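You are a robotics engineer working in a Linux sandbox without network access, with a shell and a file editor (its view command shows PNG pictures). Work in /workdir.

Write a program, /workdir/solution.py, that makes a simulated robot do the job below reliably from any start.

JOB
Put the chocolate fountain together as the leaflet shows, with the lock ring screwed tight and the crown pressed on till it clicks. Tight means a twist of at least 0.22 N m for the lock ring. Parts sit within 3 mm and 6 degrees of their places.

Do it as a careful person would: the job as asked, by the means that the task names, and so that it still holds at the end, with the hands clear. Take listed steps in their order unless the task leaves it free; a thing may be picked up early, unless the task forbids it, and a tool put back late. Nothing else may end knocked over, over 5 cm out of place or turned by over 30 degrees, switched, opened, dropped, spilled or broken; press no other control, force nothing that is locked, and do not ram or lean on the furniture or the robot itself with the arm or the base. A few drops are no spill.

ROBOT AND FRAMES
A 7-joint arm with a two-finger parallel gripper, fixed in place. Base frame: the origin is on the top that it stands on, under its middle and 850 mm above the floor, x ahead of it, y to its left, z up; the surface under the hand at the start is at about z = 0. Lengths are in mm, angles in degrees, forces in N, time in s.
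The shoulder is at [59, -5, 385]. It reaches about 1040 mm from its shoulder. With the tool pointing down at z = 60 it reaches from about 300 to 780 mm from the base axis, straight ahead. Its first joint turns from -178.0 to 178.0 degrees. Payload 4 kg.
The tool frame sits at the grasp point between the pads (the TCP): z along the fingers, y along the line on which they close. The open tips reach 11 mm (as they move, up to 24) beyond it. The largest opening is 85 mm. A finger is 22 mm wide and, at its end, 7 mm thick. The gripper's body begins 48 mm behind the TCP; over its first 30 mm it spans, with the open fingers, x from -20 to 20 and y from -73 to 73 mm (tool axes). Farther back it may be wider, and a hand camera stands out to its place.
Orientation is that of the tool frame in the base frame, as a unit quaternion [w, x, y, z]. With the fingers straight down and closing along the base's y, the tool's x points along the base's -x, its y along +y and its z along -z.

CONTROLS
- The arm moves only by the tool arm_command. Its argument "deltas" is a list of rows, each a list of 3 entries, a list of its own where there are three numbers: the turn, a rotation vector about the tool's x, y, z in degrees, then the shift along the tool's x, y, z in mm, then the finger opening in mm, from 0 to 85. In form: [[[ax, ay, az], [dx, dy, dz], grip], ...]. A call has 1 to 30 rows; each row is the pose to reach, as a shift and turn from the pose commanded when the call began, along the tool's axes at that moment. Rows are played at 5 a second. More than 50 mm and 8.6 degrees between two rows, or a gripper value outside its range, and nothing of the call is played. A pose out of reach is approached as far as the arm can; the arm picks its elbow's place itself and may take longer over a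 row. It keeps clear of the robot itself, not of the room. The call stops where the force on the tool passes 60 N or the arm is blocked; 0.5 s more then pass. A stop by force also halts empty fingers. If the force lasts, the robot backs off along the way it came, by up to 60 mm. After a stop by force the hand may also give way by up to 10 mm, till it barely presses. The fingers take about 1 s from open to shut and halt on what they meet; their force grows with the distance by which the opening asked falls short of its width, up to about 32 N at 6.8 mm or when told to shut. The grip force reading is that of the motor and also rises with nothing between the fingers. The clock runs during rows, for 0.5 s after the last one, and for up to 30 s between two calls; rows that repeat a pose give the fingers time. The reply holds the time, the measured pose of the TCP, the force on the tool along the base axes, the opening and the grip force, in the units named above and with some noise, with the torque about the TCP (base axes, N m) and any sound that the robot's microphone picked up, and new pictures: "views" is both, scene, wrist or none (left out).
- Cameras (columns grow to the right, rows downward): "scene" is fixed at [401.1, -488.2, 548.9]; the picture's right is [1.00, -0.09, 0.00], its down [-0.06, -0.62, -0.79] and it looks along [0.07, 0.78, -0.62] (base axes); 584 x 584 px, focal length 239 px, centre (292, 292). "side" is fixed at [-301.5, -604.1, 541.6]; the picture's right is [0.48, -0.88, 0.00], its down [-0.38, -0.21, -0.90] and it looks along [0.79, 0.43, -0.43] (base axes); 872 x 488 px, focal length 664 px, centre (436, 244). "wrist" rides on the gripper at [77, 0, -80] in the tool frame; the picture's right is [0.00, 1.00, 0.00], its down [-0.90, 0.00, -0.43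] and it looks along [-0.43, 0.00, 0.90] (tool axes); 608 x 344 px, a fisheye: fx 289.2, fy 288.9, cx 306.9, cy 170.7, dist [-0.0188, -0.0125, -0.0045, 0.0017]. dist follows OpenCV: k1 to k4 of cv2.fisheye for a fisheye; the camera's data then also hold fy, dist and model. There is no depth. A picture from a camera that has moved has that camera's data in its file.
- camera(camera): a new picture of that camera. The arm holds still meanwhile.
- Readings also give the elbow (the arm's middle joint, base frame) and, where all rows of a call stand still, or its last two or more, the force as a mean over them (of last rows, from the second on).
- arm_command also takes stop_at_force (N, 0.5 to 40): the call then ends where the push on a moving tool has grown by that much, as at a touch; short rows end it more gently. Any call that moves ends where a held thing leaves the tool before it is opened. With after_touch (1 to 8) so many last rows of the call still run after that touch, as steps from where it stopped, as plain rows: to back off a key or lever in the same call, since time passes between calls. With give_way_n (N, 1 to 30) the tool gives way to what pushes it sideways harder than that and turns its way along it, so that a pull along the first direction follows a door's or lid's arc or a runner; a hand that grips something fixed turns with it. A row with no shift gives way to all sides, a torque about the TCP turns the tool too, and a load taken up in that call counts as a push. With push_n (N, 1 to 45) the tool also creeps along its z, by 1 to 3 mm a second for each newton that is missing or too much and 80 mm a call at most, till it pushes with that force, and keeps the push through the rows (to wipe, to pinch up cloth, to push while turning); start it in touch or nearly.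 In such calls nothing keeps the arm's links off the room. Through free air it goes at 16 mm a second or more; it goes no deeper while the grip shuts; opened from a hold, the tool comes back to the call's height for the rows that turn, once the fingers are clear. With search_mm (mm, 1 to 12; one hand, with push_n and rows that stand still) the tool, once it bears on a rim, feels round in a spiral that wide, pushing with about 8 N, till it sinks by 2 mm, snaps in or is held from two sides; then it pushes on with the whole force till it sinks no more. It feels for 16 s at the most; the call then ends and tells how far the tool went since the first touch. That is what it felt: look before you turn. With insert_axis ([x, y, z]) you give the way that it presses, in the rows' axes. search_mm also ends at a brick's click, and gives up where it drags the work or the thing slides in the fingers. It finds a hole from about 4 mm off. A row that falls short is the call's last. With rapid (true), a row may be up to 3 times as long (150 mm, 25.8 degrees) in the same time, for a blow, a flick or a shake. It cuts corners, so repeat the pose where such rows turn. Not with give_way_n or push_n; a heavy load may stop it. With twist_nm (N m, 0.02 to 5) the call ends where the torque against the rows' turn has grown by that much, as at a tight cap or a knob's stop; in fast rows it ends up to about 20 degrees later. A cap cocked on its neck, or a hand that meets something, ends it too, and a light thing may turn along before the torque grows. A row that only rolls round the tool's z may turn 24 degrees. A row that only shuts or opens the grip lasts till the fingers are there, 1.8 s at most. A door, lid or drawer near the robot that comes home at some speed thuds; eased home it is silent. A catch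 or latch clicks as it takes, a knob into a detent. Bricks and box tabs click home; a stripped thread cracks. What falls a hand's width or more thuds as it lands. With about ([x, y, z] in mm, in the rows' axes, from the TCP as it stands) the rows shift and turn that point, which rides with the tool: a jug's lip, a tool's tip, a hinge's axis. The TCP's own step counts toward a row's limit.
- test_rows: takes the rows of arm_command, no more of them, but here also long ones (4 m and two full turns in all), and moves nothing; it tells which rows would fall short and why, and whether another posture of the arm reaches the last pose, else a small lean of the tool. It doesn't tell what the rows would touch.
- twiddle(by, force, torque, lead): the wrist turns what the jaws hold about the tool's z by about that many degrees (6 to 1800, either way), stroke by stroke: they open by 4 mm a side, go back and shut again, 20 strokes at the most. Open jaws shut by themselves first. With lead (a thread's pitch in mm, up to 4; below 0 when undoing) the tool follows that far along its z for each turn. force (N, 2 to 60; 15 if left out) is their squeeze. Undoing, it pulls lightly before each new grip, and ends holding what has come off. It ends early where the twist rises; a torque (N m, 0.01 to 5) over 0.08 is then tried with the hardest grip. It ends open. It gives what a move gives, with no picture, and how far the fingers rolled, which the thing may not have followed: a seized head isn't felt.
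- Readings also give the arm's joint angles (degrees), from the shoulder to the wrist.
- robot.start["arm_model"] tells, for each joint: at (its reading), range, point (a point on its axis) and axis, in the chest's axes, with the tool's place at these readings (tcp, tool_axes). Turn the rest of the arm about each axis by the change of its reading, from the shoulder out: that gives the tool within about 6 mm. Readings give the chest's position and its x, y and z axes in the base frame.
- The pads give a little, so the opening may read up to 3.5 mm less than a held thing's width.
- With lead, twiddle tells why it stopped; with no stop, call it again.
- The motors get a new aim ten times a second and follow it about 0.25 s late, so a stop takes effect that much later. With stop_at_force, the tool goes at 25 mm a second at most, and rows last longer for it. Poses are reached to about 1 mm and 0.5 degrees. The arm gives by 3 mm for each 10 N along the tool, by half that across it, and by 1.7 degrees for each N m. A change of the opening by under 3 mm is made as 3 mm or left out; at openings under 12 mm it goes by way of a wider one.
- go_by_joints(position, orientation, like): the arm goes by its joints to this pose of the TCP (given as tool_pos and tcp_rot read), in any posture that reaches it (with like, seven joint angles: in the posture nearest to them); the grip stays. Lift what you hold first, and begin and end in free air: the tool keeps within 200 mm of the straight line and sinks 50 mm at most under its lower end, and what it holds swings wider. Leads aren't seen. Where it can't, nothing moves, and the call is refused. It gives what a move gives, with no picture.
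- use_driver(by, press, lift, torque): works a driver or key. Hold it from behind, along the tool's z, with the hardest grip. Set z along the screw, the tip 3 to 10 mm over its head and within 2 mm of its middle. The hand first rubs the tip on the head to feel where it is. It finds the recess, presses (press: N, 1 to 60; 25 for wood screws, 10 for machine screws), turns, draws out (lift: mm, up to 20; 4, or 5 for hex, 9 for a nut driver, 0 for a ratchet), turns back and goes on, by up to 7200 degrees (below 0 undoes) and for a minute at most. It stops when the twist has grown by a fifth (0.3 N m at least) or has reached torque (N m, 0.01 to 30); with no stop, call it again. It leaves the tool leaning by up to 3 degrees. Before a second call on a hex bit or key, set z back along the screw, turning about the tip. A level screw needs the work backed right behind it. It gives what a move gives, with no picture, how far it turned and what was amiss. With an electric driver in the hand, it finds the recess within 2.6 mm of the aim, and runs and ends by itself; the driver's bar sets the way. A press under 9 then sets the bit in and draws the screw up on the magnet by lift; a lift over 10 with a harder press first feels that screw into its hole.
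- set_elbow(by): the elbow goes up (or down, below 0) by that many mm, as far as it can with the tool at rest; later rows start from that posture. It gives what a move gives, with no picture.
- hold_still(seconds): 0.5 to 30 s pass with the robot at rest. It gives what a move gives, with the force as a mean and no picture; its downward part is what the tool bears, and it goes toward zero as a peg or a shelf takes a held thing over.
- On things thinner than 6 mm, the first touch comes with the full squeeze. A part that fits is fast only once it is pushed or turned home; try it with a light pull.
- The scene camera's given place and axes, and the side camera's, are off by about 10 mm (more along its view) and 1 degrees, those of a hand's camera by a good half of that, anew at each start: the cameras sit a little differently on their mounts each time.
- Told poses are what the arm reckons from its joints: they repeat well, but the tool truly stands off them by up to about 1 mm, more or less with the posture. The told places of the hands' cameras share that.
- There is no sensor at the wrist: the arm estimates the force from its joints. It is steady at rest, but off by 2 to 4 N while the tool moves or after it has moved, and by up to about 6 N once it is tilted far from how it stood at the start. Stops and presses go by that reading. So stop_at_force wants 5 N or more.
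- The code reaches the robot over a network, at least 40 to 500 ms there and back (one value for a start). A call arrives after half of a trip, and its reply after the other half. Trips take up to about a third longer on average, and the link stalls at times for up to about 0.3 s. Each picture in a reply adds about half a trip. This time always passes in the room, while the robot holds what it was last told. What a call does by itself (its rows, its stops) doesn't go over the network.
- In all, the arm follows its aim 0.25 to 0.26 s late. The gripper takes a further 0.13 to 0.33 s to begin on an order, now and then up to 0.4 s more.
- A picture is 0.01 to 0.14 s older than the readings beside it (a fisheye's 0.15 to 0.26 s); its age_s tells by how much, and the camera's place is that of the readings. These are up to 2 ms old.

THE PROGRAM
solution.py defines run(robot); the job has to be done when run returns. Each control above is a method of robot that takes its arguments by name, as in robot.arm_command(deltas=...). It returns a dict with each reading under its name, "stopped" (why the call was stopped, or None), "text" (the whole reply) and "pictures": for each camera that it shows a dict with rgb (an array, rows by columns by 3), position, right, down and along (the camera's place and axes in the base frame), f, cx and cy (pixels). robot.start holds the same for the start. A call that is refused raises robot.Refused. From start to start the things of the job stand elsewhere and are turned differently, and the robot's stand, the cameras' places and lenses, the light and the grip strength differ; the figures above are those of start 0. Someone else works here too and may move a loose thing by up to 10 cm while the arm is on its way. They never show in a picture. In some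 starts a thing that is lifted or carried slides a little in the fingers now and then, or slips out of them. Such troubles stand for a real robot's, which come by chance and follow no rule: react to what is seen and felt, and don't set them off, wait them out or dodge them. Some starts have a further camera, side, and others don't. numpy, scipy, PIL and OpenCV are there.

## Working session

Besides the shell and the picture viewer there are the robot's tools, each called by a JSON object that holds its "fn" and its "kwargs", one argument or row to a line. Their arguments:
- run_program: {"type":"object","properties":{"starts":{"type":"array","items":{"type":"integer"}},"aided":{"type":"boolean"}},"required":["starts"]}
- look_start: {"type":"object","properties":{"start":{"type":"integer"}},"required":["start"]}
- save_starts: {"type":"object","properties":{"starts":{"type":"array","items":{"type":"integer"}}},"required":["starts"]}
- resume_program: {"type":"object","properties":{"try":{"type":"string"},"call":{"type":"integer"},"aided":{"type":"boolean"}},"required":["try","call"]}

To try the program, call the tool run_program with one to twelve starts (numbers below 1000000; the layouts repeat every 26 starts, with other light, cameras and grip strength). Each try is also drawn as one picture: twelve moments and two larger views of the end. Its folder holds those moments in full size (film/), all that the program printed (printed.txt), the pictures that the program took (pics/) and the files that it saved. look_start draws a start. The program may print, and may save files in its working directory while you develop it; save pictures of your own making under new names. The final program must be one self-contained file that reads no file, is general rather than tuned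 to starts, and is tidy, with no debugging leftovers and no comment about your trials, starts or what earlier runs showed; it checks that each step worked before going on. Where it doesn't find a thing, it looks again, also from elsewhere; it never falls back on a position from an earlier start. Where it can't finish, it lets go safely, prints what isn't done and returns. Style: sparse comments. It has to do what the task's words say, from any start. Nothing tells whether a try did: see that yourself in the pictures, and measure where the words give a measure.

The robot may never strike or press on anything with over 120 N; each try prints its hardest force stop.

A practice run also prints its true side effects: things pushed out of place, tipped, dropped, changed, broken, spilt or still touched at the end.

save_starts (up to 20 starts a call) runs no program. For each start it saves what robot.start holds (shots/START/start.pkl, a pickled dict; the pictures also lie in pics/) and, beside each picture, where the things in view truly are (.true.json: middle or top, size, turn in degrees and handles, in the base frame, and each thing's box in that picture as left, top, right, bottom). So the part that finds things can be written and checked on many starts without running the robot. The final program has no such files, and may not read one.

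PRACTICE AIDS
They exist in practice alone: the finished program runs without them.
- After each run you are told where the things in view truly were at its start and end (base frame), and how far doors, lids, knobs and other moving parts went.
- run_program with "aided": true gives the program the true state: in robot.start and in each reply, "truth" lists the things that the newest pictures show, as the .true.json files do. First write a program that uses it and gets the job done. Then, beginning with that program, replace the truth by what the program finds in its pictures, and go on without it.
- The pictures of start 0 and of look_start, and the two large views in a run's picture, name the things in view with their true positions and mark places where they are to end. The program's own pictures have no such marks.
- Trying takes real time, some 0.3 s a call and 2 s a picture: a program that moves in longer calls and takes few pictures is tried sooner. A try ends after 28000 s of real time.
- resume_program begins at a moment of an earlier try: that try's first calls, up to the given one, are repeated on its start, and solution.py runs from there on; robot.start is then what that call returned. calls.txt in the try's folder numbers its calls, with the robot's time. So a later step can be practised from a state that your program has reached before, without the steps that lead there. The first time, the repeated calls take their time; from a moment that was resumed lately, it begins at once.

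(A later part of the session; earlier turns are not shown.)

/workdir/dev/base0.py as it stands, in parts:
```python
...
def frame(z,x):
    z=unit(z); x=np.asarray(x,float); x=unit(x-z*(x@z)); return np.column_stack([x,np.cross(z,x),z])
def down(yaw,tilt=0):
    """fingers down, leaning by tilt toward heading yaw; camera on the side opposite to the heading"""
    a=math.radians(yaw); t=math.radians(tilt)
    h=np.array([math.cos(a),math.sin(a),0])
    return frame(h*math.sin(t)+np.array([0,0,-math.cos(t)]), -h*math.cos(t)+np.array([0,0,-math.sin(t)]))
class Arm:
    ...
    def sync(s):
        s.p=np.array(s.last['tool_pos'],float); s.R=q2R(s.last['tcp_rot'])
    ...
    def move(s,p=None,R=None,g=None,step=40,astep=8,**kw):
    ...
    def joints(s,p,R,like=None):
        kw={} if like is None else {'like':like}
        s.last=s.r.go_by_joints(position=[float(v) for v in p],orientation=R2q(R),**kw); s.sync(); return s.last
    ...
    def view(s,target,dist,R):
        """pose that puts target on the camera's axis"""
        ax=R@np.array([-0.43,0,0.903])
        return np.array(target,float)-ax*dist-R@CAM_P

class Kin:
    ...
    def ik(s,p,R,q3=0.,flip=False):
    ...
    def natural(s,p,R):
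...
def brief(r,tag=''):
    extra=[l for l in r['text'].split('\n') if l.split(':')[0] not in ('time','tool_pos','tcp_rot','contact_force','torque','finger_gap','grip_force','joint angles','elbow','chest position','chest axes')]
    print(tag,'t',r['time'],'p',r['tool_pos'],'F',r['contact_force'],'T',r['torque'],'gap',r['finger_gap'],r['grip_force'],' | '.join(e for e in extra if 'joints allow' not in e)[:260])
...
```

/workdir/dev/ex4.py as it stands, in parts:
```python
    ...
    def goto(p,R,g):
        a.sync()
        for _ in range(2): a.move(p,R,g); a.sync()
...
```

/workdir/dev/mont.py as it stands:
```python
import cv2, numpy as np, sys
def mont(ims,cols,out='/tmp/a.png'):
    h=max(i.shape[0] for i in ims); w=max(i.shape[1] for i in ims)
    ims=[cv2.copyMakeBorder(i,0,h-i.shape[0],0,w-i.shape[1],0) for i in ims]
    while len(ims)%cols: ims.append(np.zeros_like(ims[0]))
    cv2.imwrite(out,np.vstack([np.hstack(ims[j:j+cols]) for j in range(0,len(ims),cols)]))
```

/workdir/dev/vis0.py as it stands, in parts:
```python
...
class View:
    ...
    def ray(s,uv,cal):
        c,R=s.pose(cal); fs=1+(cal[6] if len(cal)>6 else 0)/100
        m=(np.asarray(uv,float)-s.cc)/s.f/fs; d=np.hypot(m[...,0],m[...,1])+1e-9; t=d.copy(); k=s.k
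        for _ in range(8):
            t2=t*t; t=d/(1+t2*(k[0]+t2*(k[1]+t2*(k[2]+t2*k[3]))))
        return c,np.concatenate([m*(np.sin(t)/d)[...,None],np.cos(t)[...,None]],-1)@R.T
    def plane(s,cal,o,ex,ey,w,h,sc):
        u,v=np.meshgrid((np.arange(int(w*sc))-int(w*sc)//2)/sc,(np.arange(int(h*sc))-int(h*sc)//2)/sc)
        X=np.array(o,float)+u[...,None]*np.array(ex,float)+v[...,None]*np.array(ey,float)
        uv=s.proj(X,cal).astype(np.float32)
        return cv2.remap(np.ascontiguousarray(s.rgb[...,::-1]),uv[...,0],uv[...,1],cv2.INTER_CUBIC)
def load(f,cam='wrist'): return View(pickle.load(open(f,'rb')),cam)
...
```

```bash
cd /workdir/dev && cat > /tmp/t.py <<'EOF'
exec(open('/workdir/dev/vis0.py').read())
def grid(v,z,c,w,h,sc=0.5,cal=np.zeros(6)):
    im=v.plane(cal,[c[0],c[1],z],[1,0,0],[0,-1,0],w,h,sc); im=(255*(im/255.)**0.6).astype(np.uint8); H,W=im.shape[:2]
    for x in range(-500,1500,100):
        u=int(W//2+(x-c[0])*sc); cv2.putText(im,str(x),(u-12,10),0,0.35,(0,255,255))
        for y in range(-600,600,100):
            vv=int(H//2-(y-c[1])*sc); cv2.circle(im,(u,vv),1,(0,0,255),-1)
            if x==0: cv2.putText(im,str(y),(0,vv+4),0,0.35,(0,255,255))
    return im
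S=lambda i,c='scene':View(pickle.load(open(f'/workdir/shots/{i}/start.pkl','rb')),c)
print({tuple(np.round(Kin(S(i).r).pt[0]).tolist()) for i in range(26)})
ims=[grid(S(i),100,(50,0),600,500,0.75) for i in (0,4,2,13)]
v=S(0,'wrist'); cal=np.array([ 2.29,0.03,-3.64,-0.39,0.11,-0.3])
# ledge front edge: intersect two views
for f,uv in (('/workdir/runs/004_start0/leaf1.pkl',None),):
    v=load(f); g=v.rgb.mean(2)[:,307]; print(v.c0,[(i,int(g[i])) for i in range(300,344,2)])
mont(ims,4)
for i in (0,4,6,14,18,13,23,25,2,3,12):
    v=S(i); out=[]
    for y in (0,):
        pass
v=S(0); g=v.rgb.mean(2)[:,400]; print([(i,int(g[i])) for i in range(160,215,2)])
for r in (170,201,206):
    d=v.R0@np.array([(400-292)/v.f[0],(r-292)/v.f[0],1]); print(r,[(z,(v.c0+d*(z-v.c0[2])/d[2]).round()) for z in (280,300,330)])
v=load('/workdir/runs/004_start0/leaf1.pkl')
for r in (320,326,332):
    c,d=v.ray([307,r],cal); print(r,[(y,(c+d*(y-c[1])/d[1]).round()) for y in (200,250,300)])
v=S(0,'wrist'); g=v.rgb.mean(2)[150]; print([(i,int(g[i])) for i in range(380,420,2)])
c,d=v.ray([398,150],cal); print([(z,(c+d*(z-c[2])/d[2]).round()) for z in (280,300,330)])
EOF
python3 /tmp/t.py
```

```text
{(60.0, 0.0, 256.0), (60.0, 0.0, 257.0)}
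[391.1 -69.5 317.4] [(300, 47), (302, 44), (304, 41), (306, 42), (308, 35), (310, 37), (312, 30), (314, 56), (316, 149), (318, 165), (320, 168), (322, 168), (324, 169), (326, 170), (328, 164), (330, 211), (332, 237), (334, 234), (336, 234), (338, 124), (340, 43), (342, 49)]
[(160, 77), (162, 82), (164, 84), (166, 79), (168, 71), (170, 249), (172, 248), (174, 249), (176, 247), (178, 250), (180, 250), (182, 249), (184, 251), (186, 249), (188, 248), (190, 249), (192, 245), (194, 249), (196, 250), (198, 250), (200, 250), (202, 189), (204, 190), (206, 143), (208, 70), (210, 72), (212, 73), (214, 80)]
170 [(280, array([1081.,  809.,  280.])), (300, array([1030.,  712.,  300.])), (330, array([954., 568., 330.]))]
201 [(280, array([858., 330., 280.])), (300, array([824., 269., 300.])), (330, array([773., 178., 330.]))]
206 [(280, array([835., 279., 280.])), (300, array([803., 222., 300.])), (330, array([755., 137., 330.]))]
320 [(200, array([388., 200., 298.])), (250, array([388., 250., 294.])), (300, array([387., 300., 290.]))]
326 [(200, array([388., 200., 304.])), (250, array([387., 250., 301.])), (300, array([387., 300., 298.]))]
332 [(200, array([388., 200., 310.])), (250, array([387., 250., 308.])), (300, array([387., 300., 306.]))]
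[(380, 129), (382, 131), (384, 126), (386, 107), (388, 82), (390, 83), (392, 85), (394, 96), (396, 119), (398, 155), (400, 154), (402, 154), (404, 156), (406, 202), (408, 208), (410, 202), (412, 201), (414, 201), (416, 201), (418, 195)]
[(280, array([472., 228., 280.])), (300, array([464., 221., 300.])), (330, array([453., 210., 330.]))]
```

View /tmp/a.png

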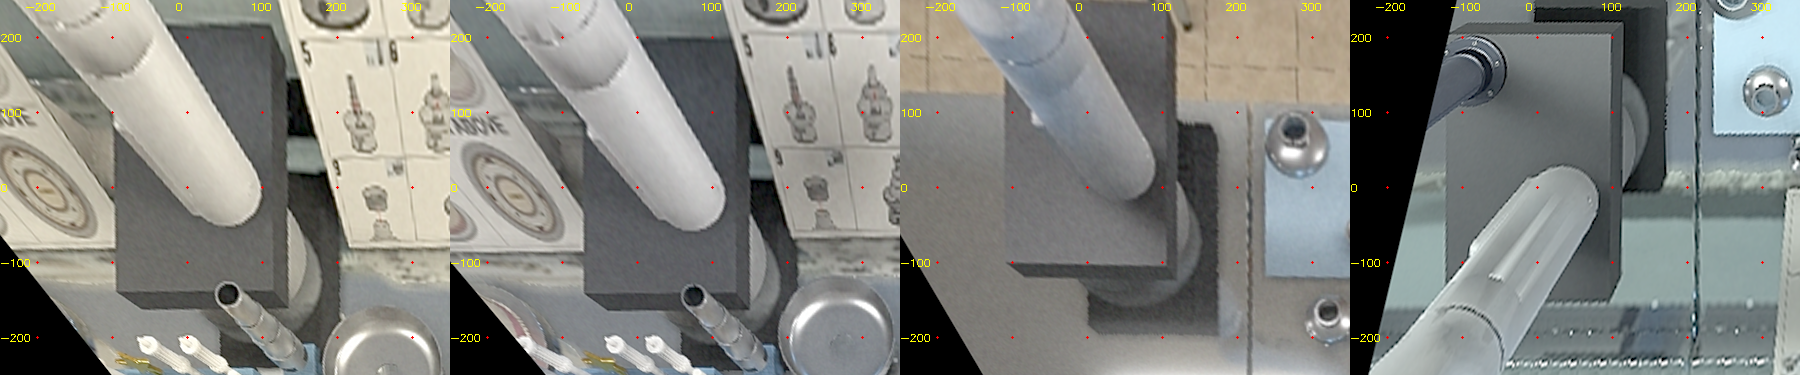

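```bash
cd /workdir/dev && cat > p0_head.py <<'EOF'
"""Builds the chocolate fountain: basin, lock ring, auger, column, three tiers, crown.

All parts are solids of revolution. They are found and measured with the hand camera,
by their edges; lengths are in mm and angles in degrees.
"""
import math
from collections import namedtuple

import cv2
import numpy as np
from scipy.optimize import least_squares
from scipy.spatial.transform import Rotation

UP = np.array([0.0, 0.0, 1.0])
CAMERA_AT = np.array([77.0, 0.0, -80.0])
CAMERA_AXIS = np.array([-0.43, 0.0, 0.903])


class Trouble(Exception):
    """A step did not work; it may be tried again."""


def unit(v):
    v = np.asarray(v, float)
    return v / np.linalg.norm(v, axis=-1, keepdims=True)


def turn(vector):
    return cv2.Rodrigues(np.radians(np.asarray(vector, float)))[0]


def turn_of(matrix):
    return Rotation.from_matrix(matrix).as_rotvec(degrees=True)


def level(angle):
    return np.array([math.cos(math.radians(angle)), math.sin(math.radians(angle)), 0.0])


def upright(axis):
    """The shortest turn that takes the vertical to this axis."""
    side = np.cross(UP, axis)
    size = np.linalg.norm(side)
    return turn(side / size * math.degrees(math.atan2(size, axis[2]))) if size > 1e-9 else np.eye(3)


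def lean_of(axis):
    return math.degrees(math.acos(min(1.0, max(-1.0, axis[2]))))


def hand_frame(heading, lean=0.0, roll=0.0):
    """Fingers down and leaning toward the heading, on which side the camera is."""
    return turn(UP * heading) @ turn([0, -lean, 0]) @ np.diag([1.0, -1.0, -1.0]) @ turn([roll, 0, 0])


def tip_length(gap):
    """How far the finger tips reach beyond the TCP at this opening."""
    return 24.2 - 55.0 * (1 - math.sqrt(1 - ((gap / 2 - 5) / 57) ** 2))


def pose_of(reading):
    w, x, y, z = reading["tcp_rot"]
    return np.array(reading["tool_pos"], float), Rotation.from_quat([x, y, z, w]).as_matrix()
EOF
cat > ex9.py <<'EOF'
def run(robot):
    a=Arm(robot); K=Kin(robot.start)
    a.move([a.p[0],a.p[1],400])
    S=[(az,320,15) for az in (-80,-48,-16,16,48,80)]+[(az,620,40) for az in (40,20,0,-20,-40)]
    out=[]
    for k,(az,r,t) in enumerate(S):
        p=np.array([60+r*math.cos(math.radians(az)),r*math.sin(math.radians(az)),390]); R=down(az+180,-t)
        if k==0: a.joints(p,R,like=K.ik(p,R).tolist())
        else: a.move(p,R,85)
        r=robot.arm_command(deltas=[[[0,0,0],[0,0,0],85]]*2,views='wrist'); a.last=r; a.sync(); out.append(r)
    pickle.dump(dict(start=robot.start,views=out),open('survey.pkl','wb'))
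EOF
cat base0.py ex9.py > ../solution.py
```

```text
(no output)
```

{"fn": "run_program", "kwargs": {
  "starts": [0,2,13],
  "aided": true
}}

```text
start 0: the program ran to its end; ended at 45 s after 23 calls; force stops 0; side effects: none; picture: runs/017_start0/film.png
truly, at the start (base frame, mm): fountain base middle [436.0, -216.0, 48.0], turned -3.0 degrees; fountain basin middle [244.0, -194.0, 18.0], turned 3.0 degrees; fountain auger middle [100.0, -263.0, 78.0], turned 0.0 degrees; fountain column middle [100.0, -173.0, 80.0], turned 0.0 degrees; large fountain tier middle [623.0, -203.0, 18.0], turned 5.0 degrees; medium fountain tier middle [796.0, -299.0, 16.0], turned 49.0 degrees; small fountain tier middle [712.0, 51.0, 14.0], turned 169.0 degrees; lock ring middle [533.0, -74.0, 8.0], turned -160.0 degrees; fountain crown middle [767.0, -184.0, 12.0], turned -83.0 degrees; fountain leaflet middle [392.0, 107.0, 133.0], turned 0.0 degrees
truly, at the end (base frame, mm): fountain base middle [436.0, -216.0, 48.0], turned -3.0 degrees; fountain basin middle [244.0, -194.0, 18.0], turned 3.0 degrees; fountain auger middle [100.0, -263.0, 78.0], turned 0.0 degrees; fountain column middle [100.0, -173.0, 80.0], turned 0.0 degrees; large fountain tier middle [623.0, -203.0, 18.0], turned 5.0 degrees; medium fountain tier middle [796.0, -299.0, 16.0], turned 49.0 degrees; small fountain tier middle [712.0, 51.0, 14.0], turned 169.0 degrees; lock ring middle [533.0, -74.0, 8.0], turned -160.0 degrees; fountain crown middle [767.0, -184.0, 12.0], turned -83.0 degrees

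start 2: the program ran to its end; ended at 45 s after 23 calls; force stops 0; side effects: none; picture: runs/017_start2/film.png
truly, at the start (base frame, mm): fountain base middle [618.0, 23.0, 48.0], turned -177.0 degrees; fountain basin middle [805.0, 69.0, 18.0], turned -178.0 degrees; fountain auger middle [950.0, 113.0, 78.0], turned 180.0 degrees; fountain column middle [759.0, -97.0, 72.0], turned 1.0 degrees; large fountain tier middle [438.0, 83.0, 18.0], turned 180.0 degrees; medium fountain tier middle [277.0, 118.0, 17.0], turned 27.0 degrees; small fountain tier middle [327.0, -148.0, 14.0], turned -73.0 degrees; lock ring middle [454.0, -28.0, 9.0], turned -94.0 degrees; fountain crown middle [376.0, -24.0, 12.0], turned 88.0 degrees
truly, at the end (base frame, mm): fountain base middle [618.0, 23.0, 48.0], turned -177.0 degrees; fountain basin middle [805.0, 69.0, 18.0], turned -178.0 degrees; fountain auger middle [950.0, 113.0, 78.0], turned 180.0 degrees; fountain column middle [759.0, -97.0, 72.0], turned 1.0 degrees; large fountain tier middle [438.0, 83.0, 18.0], turned 180.0 degrees; medium fountain tier middle [277.0, 118.0, 17.0], turned 27.0 degrees; small fountain tier middle [327.0, -148.0, 14.0], turned -73.0 degrees; lock ring middle [454.0, -28.0, 9.0], turned -94.0 degrees; fountain crown middle [376.0, -24.0, 12.0], turned 88.0 degrees; fountain leaflet middle [695.0, -251.0, 133.0], turned 177.0 degrees

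start 13: the program ran to its end; ended at 44 s after 23 calls; force stops 0; side effects: none; picture: runs/017_start13/film.png
truly, at the start (base frame, mm): fountain base middle [596.0, 204.0, 48.0], turned -178.0 degrees; fountain basin middle [789.0, 71.0, 18.0], turned -177.0 degrees; fountain auger middle [950.0, 213.0, 78.0], turned 180.0 degrees; fountain column middle [950.0, 123.0, 80.0], turned 180.0 degrees; large fountain tier middle [442.0, 193.0, 18.0], turned 180.0 degrees; medium fountain tier middle [262.0, 239.0, 16.0], turned 139.0 degrees; small fountain tier middle [309.0, 84.0, 16.0], turned -107.0 degrees; lock ring middle [509.0, 62.0, 9.0], turned 11.0 degrees; fountain crown middle [366.0, -8.0, 10.0], turned -171.0 degrees; fountain leaflet middle [550.0, -160.0, 133.0], turned -180.0 degrees
truly, at the end (base frame, mm): fountain base middle [596.0, 204.0, 48.0], turned -178.0 degrees; fountain basin middle [789.0, 71.0, 18.0], turned -177.0 degrees; fountain auger middle [950.0, 213.0, 78.0], turned 180.0 degrees; fountain column middle [950.0, 123.0, 80.0], turned 180.0 degrees; large fountain tier middle [442.0, 193.0, 18.0], turned 180.0 degrees; medium fountain tier middle [262.0, 239.0, 16.0], turned 139.0 degrees; small fountain tier middle [309.0, 84.0, 16.0], turned -107.0 degrees; lock ring middle [509.0, 62.0, 9.0], turned 11.0 degrees; fountain crown middle [366.0, -8.0, 10.0], turned -171.0 degrees; fountain leaflet middle [550.0, -160.0, 133.0], turned -180.0 degrees
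```

```bash
cd /workdir/runs; python3 -c "
import sys,pickle; sys.path.insert(0,'/workdir/dev')
from mont import *
ims=[]
for s,ks in ((0,(0,1,2,8,9,10)),(13,(2,3,4,6,7,8))):
    V=pickle.load(open(f'017_start{s}/survey.pkl','rb'))['views']
    ims+=[V[k]['pictures']['wrist']['rgb'][...,::-1] for k in ks]
    print([v['joint angles'][2] for v in V])
mont(ims,3)
"
```

```text
[2.1, -33.5, -60.5, -59.2, -44.3, -39.6, -71.4, -72.8, -74.3, -75.6, -76.8]
[0.2, -13.5, -23.4, -35.8, -50.8, -59.0, -31.9, -28.5, -23.5, -20.5, -15.2]
```

View /tmp/a.png

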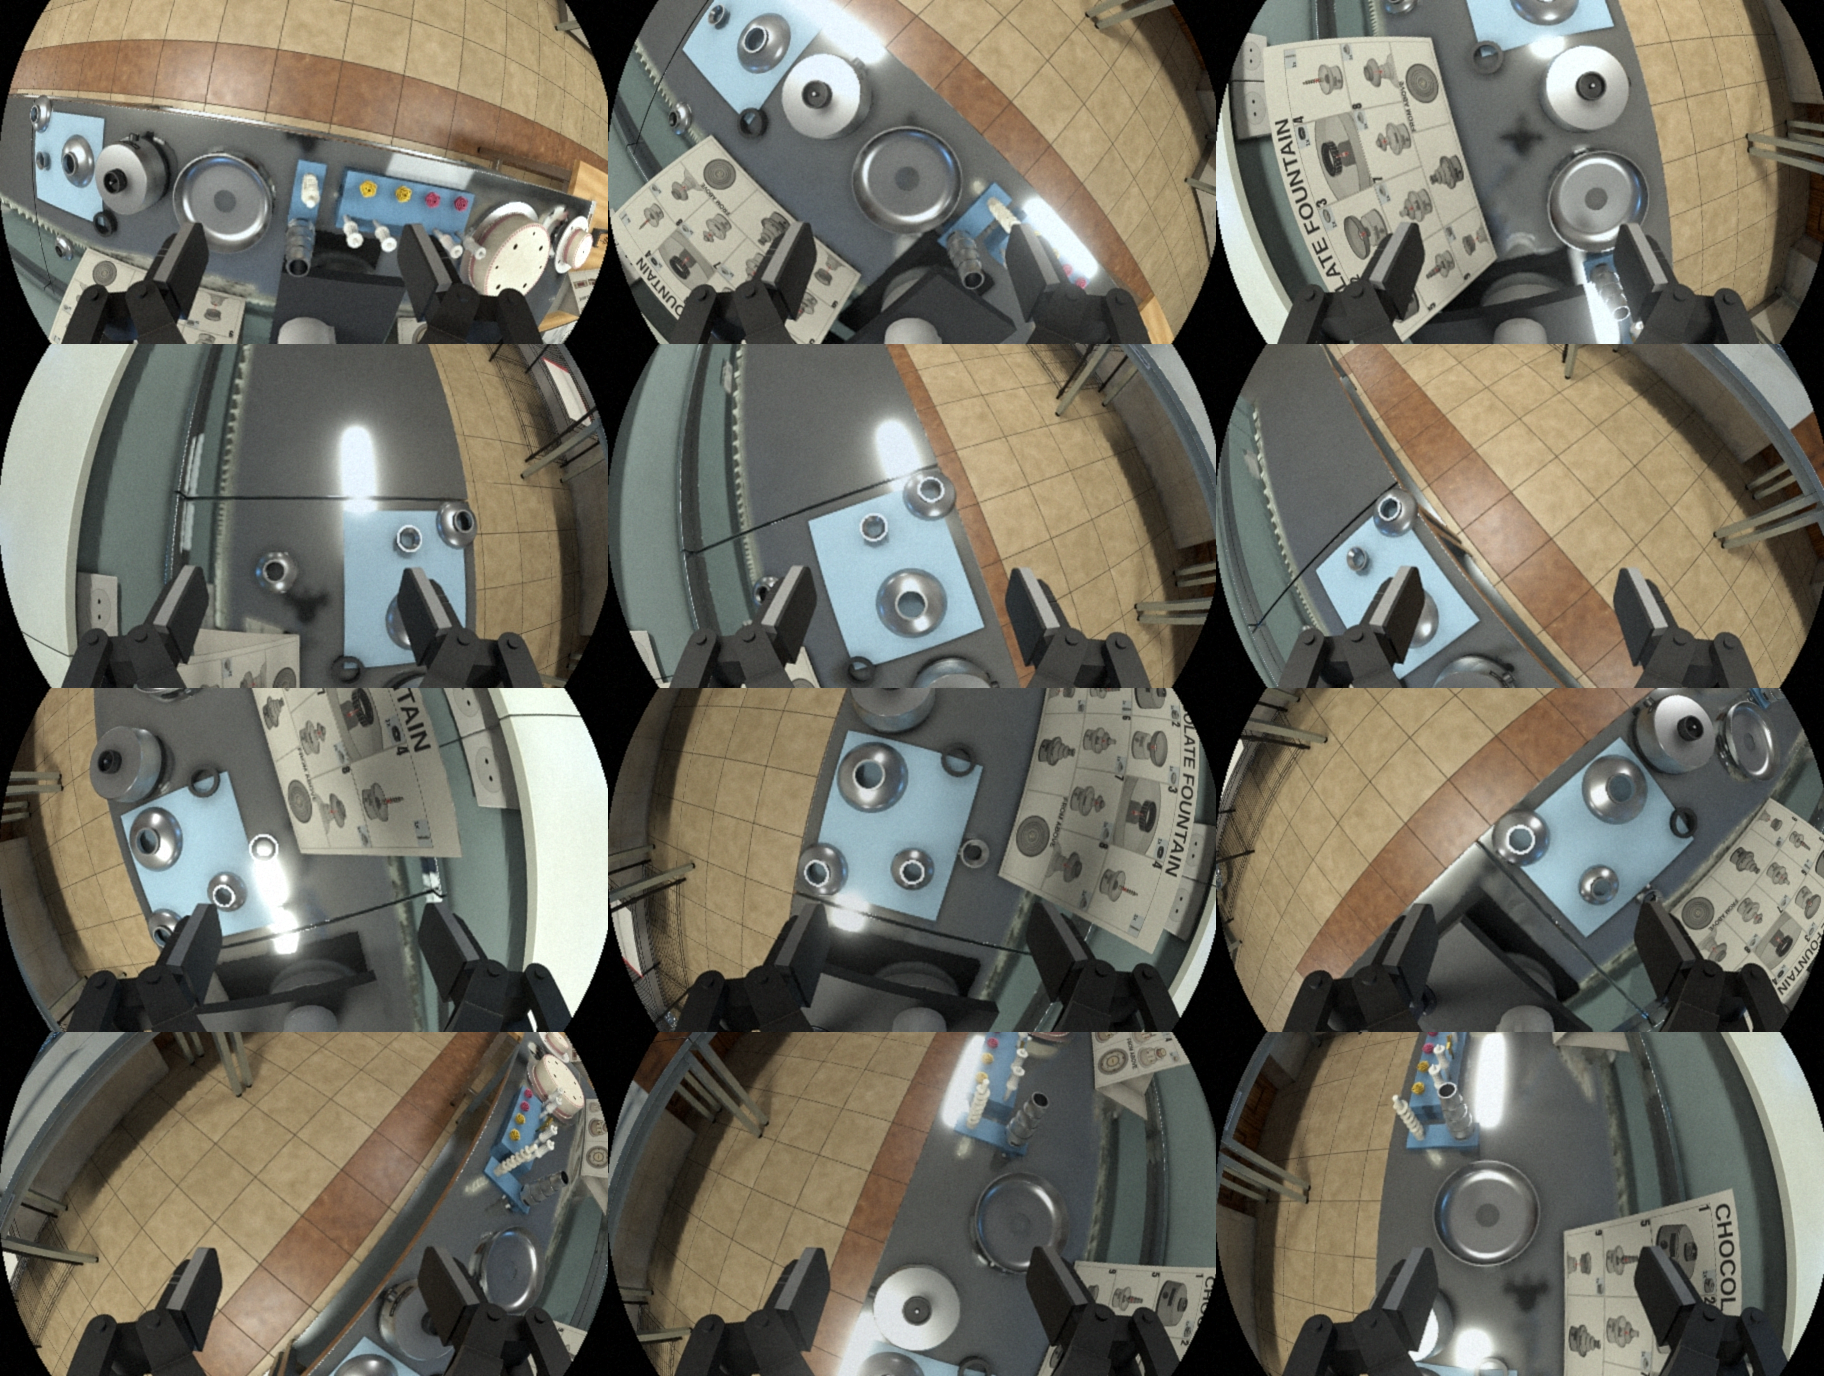

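```bash
cd /workdir/dev && cat > p2_view.py <<'EOF'


# ---------------------------------------------------------------- pictures

def corners(xs, ys, zs):
    return np.array([[x, y, z] for x in xs for y in ys for z in zs], float)


def finger_blocks(gap):
    """Convex pieces of both fingers, as points in the tool frame."""
    g, tip = gap / 2, tip_length(gap)
    pad = corners((-11, 11), (g, g + 7.5), (tip - 38, tip))
    back = np.vstack([corners((-11, 11), (g + 3, g + 9), (tip - 16,)),
                      corners((-14, 14), (g + 1, g + 21), (tip - 42, tip - 52))])
    link = np.vstack([corners((-20, 20), (g + 3, g + 21), (tip - 39, tip - 50)),
                      corners((-20, 20), (8, 0.35 * g + 58), (-78,)),
                      corners((-20, 20), (0.6 * g + 48,), (tip - 54,))])
    return [piece * [1, side, 1] for piece in (pad, back, link) for side in (1, -1)]


class View:
    """A picture of the hand camera; `error` is the shift and turn of that camera on its mount."""

    def __init__(self, reading, error):
        picture = reading["pictures"]["wrist"]
        self.rgb = picture["rgb"]
        self.colour = cv2.GaussianBlur(self.rgb.astype(np.float32), (0, 0), 0.7)
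        self.focal = np.array([picture["f"], picture["fy"]])
        self.centre = np.array([picture["cx"], picture["cy"]])
        self.dist = picture["dist"]
        u, _, vt = np.linalg.svd(np.array([picture["right"], picture["down"], picture["along"]]).T)
        self.told = np.array(picture["position"], float), u @ vt
        self.tool = pose_of(reading)
        self.gap = reading["finger_gap"]
        self.mount(error)
        self.free = self.uncovered()

    def mount(self, error):
        place, axes = self.told
        self.place, self.axes = place + axes @ error[:3], axes @ turn(error[3:])

    def stretch(self, angle):
        square, k = angle * angle, self.dist
        return 1 + square * (k[0] + square * (k[1] + square * (k[2] + square * k[3])))

    def project(self, points):
        local = (points - self.place) @ self.axes
        off = np.hypot(local[..., 0], local[..., 1]) + 1e-9
        angle = np.minimum(np.arctan2(off, local[..., 2]), 1.5)
        return local[..., :2] * (angle * self.stretch(angle) / off)[..., None] * self.focal + self.centre

    def rays(self, pixels):
        flat = (pixels - self.centre) / self.focal
        size = np.linalg.norm(flat, axis=-1, keepdims=True) + 1e-9
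        angle = size
        for _ in range(5):
            angle = size / self.stretch(angle)
        return np.concatenate([flat * np.sin(angle) / size, np.cos(angle)], -1) @ self.axes.T

    def uncovered(self):
        free = np.zeros(self.rgb.shape[:2], np.uint8)
        cv2.circle(free, tuple(int(v) for v in self.centre), int(0.99 * self.focal[0]), 1, -1)
        free[[0, -1]] = 0
        place, axes = self.tool
        for block in finger_blocks(self.gap):
            between = np.concatenate([block[:, None] * s + block[None] * (1 - s) for s in (0.25, 0.5)])
            pixels = self.project(between.reshape(-1, 3) @ axes.T + place)
            cv2.fillConvexPoly(free, cv2.convexHull(np.round(pixels).astype(np.int32)), 0)
        return cv2.erode(free, np.ones((5, 5), np.uint8))

    def sample(self, image, pixels, method=cv2.INTER_LINEAR):
        grid = pixels.reshape(-1, pixels.shape[-2], 2).astype(np.float32)
        values = cv2.remap(image, grid[..., 0], grid[..., 1], method)
        return values.reshape(pixels.shape[:-1] + image.shape[2:])

    def shows(self, pixels):
        return self.sample(self.free, pixels, cv2.INTER_NEAREST) > 0
EOF
cat > /tmp/t.py <<'EOF'
import pickle,sys; sys.path.insert(0,'/workdir/dev')
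from mont import mont
exec(open('/workdir/dev/p0_head.py').read()+open('/workdir/dev/p2_view.py').read())
cal=np.array([ 2.29,0.03,-3.64,-0.39,0.11,-0.3]); ims=[]
for f in ('005_start0/largetier0','015_start0/l0','008_start0/r5','014_start0/c4','008_start0/b4','015_start0/m2'):
    v=View(pickle.load(open(f'/workdir/runs/{f}.pkl','rb')),cal)
    im=cv2.resize((255*(v.rgb[...,::-1]/255.)**0.55).astype(np.uint8),None,fx=2,fy=2,interpolation=cv2.INTER_CUBIC)
    cs,_=cv2.findContours(cv2.resize(v.free,None,fx=2,fy=2),cv2.RETR_LIST,cv2.CHAIN_APPROX_NONE); cv2.drawContours(im,cs,-1,(0,0,255),1)
    ims.append(im[370:,200:1000])
mont(ims,2)
EOF
python3 /tmp/t.py
```

```text
(no output)
```

View /tmp/a.png

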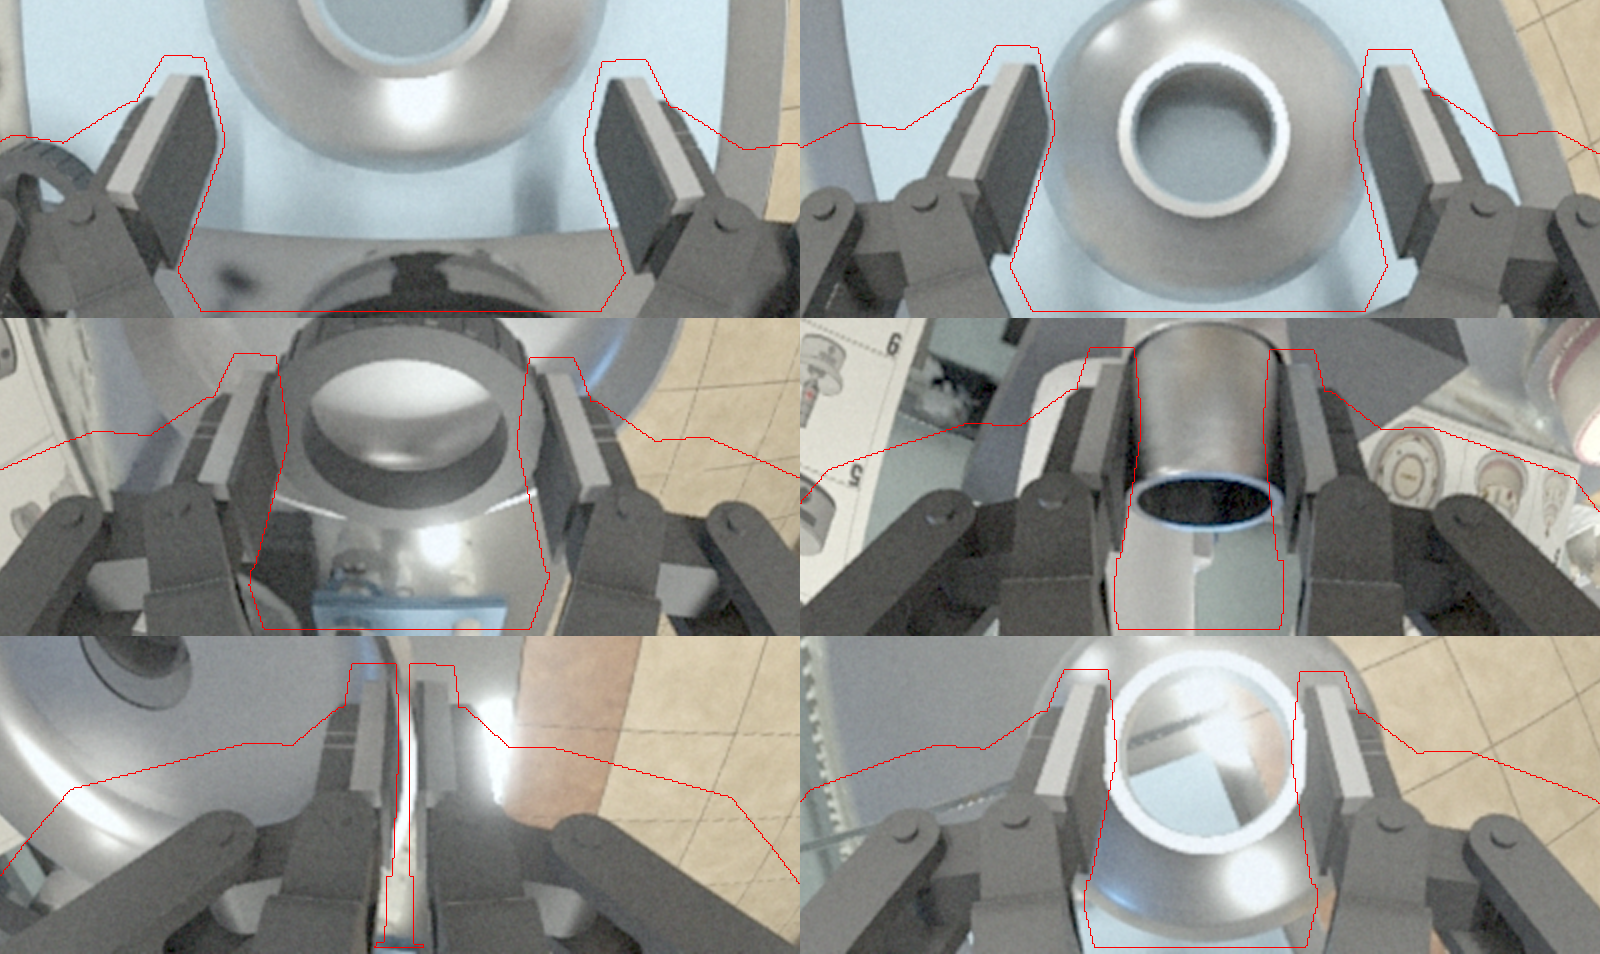

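```bash
cd /workdir/dev && cat > /tmp/t.py <<'EOF'
import pickle,sys; sys.path.insert(0,'/workdir/dev')
from mont import mont
exec(open('/workdir/dev/p0_head.py').read()+open('/workdir/dev/p2_view.py').read())
np.set_printoptions(suppress=True,precision=1,linewidth=170)
cal=np.array([ 2.29,0.03,-3.64,-0.39,0.11,-0.3]); ims=[]
for f,ox,oy,P in (('005_start0/largetier0',0,0,[(202,77),(170,75),(132,195),(105,192),(217,143),(613,79),(680,201),(596,145)]),('008_start0/r5',0,318,[(267,371),(228,485),(540,373),(582,489)]),('008_start0/b4',0,636,[(388,682),(384,795),(420,682),(424,795)])):
    v=View(pickle.load(open(f'/workdir/runs/{f}.pkl','rb')),cal); p,R=v.tool; c=R.T@(v.place-p)
    print(f,v.gap,tip_length(v.gap),c)
    for u,w in P:
        d=R.T@v.rays(np.array([(u-ox+200+0.5)/2-0.5,(w-oy+370+0.5)/2-0.5]))
        print('  ',c+d*(11-c[0])/d[0], c+d*(np.sign(d[1])*v.gap/2-c[1])/d[1])
EOF
python3 /tmp/t.py
```

```text
005_start0/largetier0 85.2 10.536553801802285 [ 78.3   2.1 -83.7]
   [ 11.  -40.3   5.6] [  7.4 -42.6  10.3]
   [ 11.  -47.6   5.6] [ 17.8 -42.6  -3.4]
   [ 11.  -42.8 -27.9] [ 11.3 -42.6 -28.1]
   [ 11.  -47.9 -28.2] [ 18.2 -42.6 -34.2]
   [ 11.  -31.6 -13.4] [-11.  -42.6   9.5]
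   [11.  42.5  6. ] [10.8 42.6  6.2]
   [ 11.   44.8 -28. ] [ 14.5  42.6 -30.9]
   [ 11.   33.8 -13.1] [-7.6 42.6  6.4]
008_start0/r5 57.1 19.28626733846591 [ 78.5   2.3 -83.6]
   [ 11.  -28.4  15.2] [ 10.7 -28.5  15.6]
   [ 11.  -27.9 -19. ] [  9.6 -28.6 -17.7]
   [11.  29.1 15.3] [12.3 28.6 13.4]
   [ 11.   30.1 -19.1] [ 14.8  28.6 -22.8]
008_start0/b4 5.3 24.1532368914204 [ 78.5   2.4 -83.5]
   [11.  -3.  19.1] [15.8 -2.7 11.8]
   [ 11.   -2.4 -15. ] [  6.9  -2.7 -10.9]
   [11.   3.7 19.2] [ 64.7   2.6 -62.4]
   [ 11.    4.2 -15. ] [ 68.    2.6 -72.8]
```

```bash
cd /workdir/dev && cat > ex10.py <<'EOF'
def run(robot):
    a=Arm(robot); K=Kin(robot.start)
    T={t['name']:np.array(t['centre']) for t in robot.start['truth']}
    a.move([a.p[0],a.p[1],400])
    def go(p,R,g=85):
        up=np.array([p[0],p[1],max(p[2],300)]); q=K.natural(up,R)
        if q is None or K.natural(p,R) is None: print('unreachable',p); return False
        a.move([a.p[0],a.p[1],max(a.p[2],300)])
        a.joints(up,R,like=q.tolist()); a.move(p,R,g); return True
    go(np.array([420,70,60.]),down(180))
    for g in (0,45,85):
        a.goto([420,70,34],down(180),g)
        r=a.move([420,70,0],step=1.5,stop_at_force=6); r=robot.hold_still(seconds=1); a.last=r; brief(r,g); a.sync(); a.move(a.p+Z*10)
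    out={}
    for n,z in (('large fountain tier',20),('medium fountain tier',20),('small fountain tier',20),('lock ring',10),('fountain crown',15),('fountain base',80)):
        c=T[n].copy(); c[2]=z; out[n]=[]
        for yaw,tilt,d in ((180,-20,150),(270,0,170),(240,20,190),(100,0,170),(315,20,190),(200,20,190)):
            R=down(yaw,tilt); p=a.view(c,d,R)
            if (p-R[:,2]*200)[1]<-20 or p[1]<-15: continue
            if go(p,R):
                r=robot.arm_command(deltas=[[[0,0,0],[0,0,0],85]]*2,views='wrist'); a.last=r; a.sync(); out[n].append(r)
    pickle.dump(out,open('close.pkl','wb'))
EOF
cat base0.py ex10.py > ../solution.py
```

```text
(no output)
```

{"fn": "run_program", "kwargs": {
  "starts": [13],
  "aided": true
}}

```text
start 13: the program ran to its end; ended at 347 s after 139 calls; force stops 0; side effects: none; picture: runs/018_start13/film.png
truly, at the start (base frame, mm): fountain base middle [596.0, 204.0, 48.0], turned -178.0 degrees; fountain basin middle [789.0, 71.0, 18.0], turned -177.0 degrees; fountain auger middle [950.0, 213.0, 78.0], turned 180.0 degrees; fountain column middle [950.0, 123.0, 80.0], turned 180.0 degrees; large fountain tier middle [442.0, 193.0, 18.0], turned 180.0 degrees; medium fountain tier middle [262.0, 239.0, 16.0], turned 139.0 degrees; small fountain tier middle [309.0, 84.0, 16.0], turned -107.0 degrees; lock ring middle [509.0, 62.0, 9.0], turned 11.0 degrees; fountain crown middle [366.0, -8.0, 10.0], turned -171.0 degrees; fountain leaflet middle [550.0, -160.0, 133.0], turned -180.0 degrees
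truly, at the end (base frame, mm): fountain base middle [596.0, 204.0, 48.0], turned -178.0 degrees; fountain basin middle [789.0, 71.0, 18.0], turned -177.0 degrees; fountain auger middle [950.0, 213.0, 78.0], turned 180.0 degrees; fountain column middle [950.0, 123.0, 80.0], turned 180.0 degrees; large fountain tier middle [442.0, 193.0, 18.0], turned 180.0 degrees; medium fountain tier middle [262.0, 239.0, 16.0], turned 139.0 degrees; small fountain tier middle [309.0, 84.0, 16.0], turned -107.0 degrees; lock ring middle [509.0, 62.0, 9.0], turned 11.0 degrees; fountain crown middle [366.0, -8.0, 10.0], turned -171.0 degrees; fountain leaflet middle [550.0, -160.0, 133.0], turned -180.0 degrees
0 t 17.9 p [420.0, 70.1, 26.1] F [2.0, -0.2, 0.6] T [-0.02, 0.22, 0.02] gap 0.0 33.7 mean force: [2.23, -0.22, 0.59]
45 t 25.0 p [420.1, 70.3, 24.0] F [1.2, 0.9, 1.7] T [-0.12, 0.2, 0.12] gap 44.8 0.1 mean force: [1.25, 0.86, 1.53]
85 t 33.8 p [419.9, 70.3, 13.3] F [0.9, -0.5, 2.3] T [0.17, -0.02, 0.12] gap 84.7 0.3 mean force: [0.89, -0.57, 2.58]
unreachable [231.28882529 239.          67.83070403]
unreachable [278.28882529  84.          67.83070403]
unreachable [283.73129887 109.26870113 104.44015861]
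unreachable [335.28882529  -8.          62.83070403]
unreachable [340.73129887  17.26870113  99.44015861]
unreachable [629.58023515 216.22220605 164.44015861]
```

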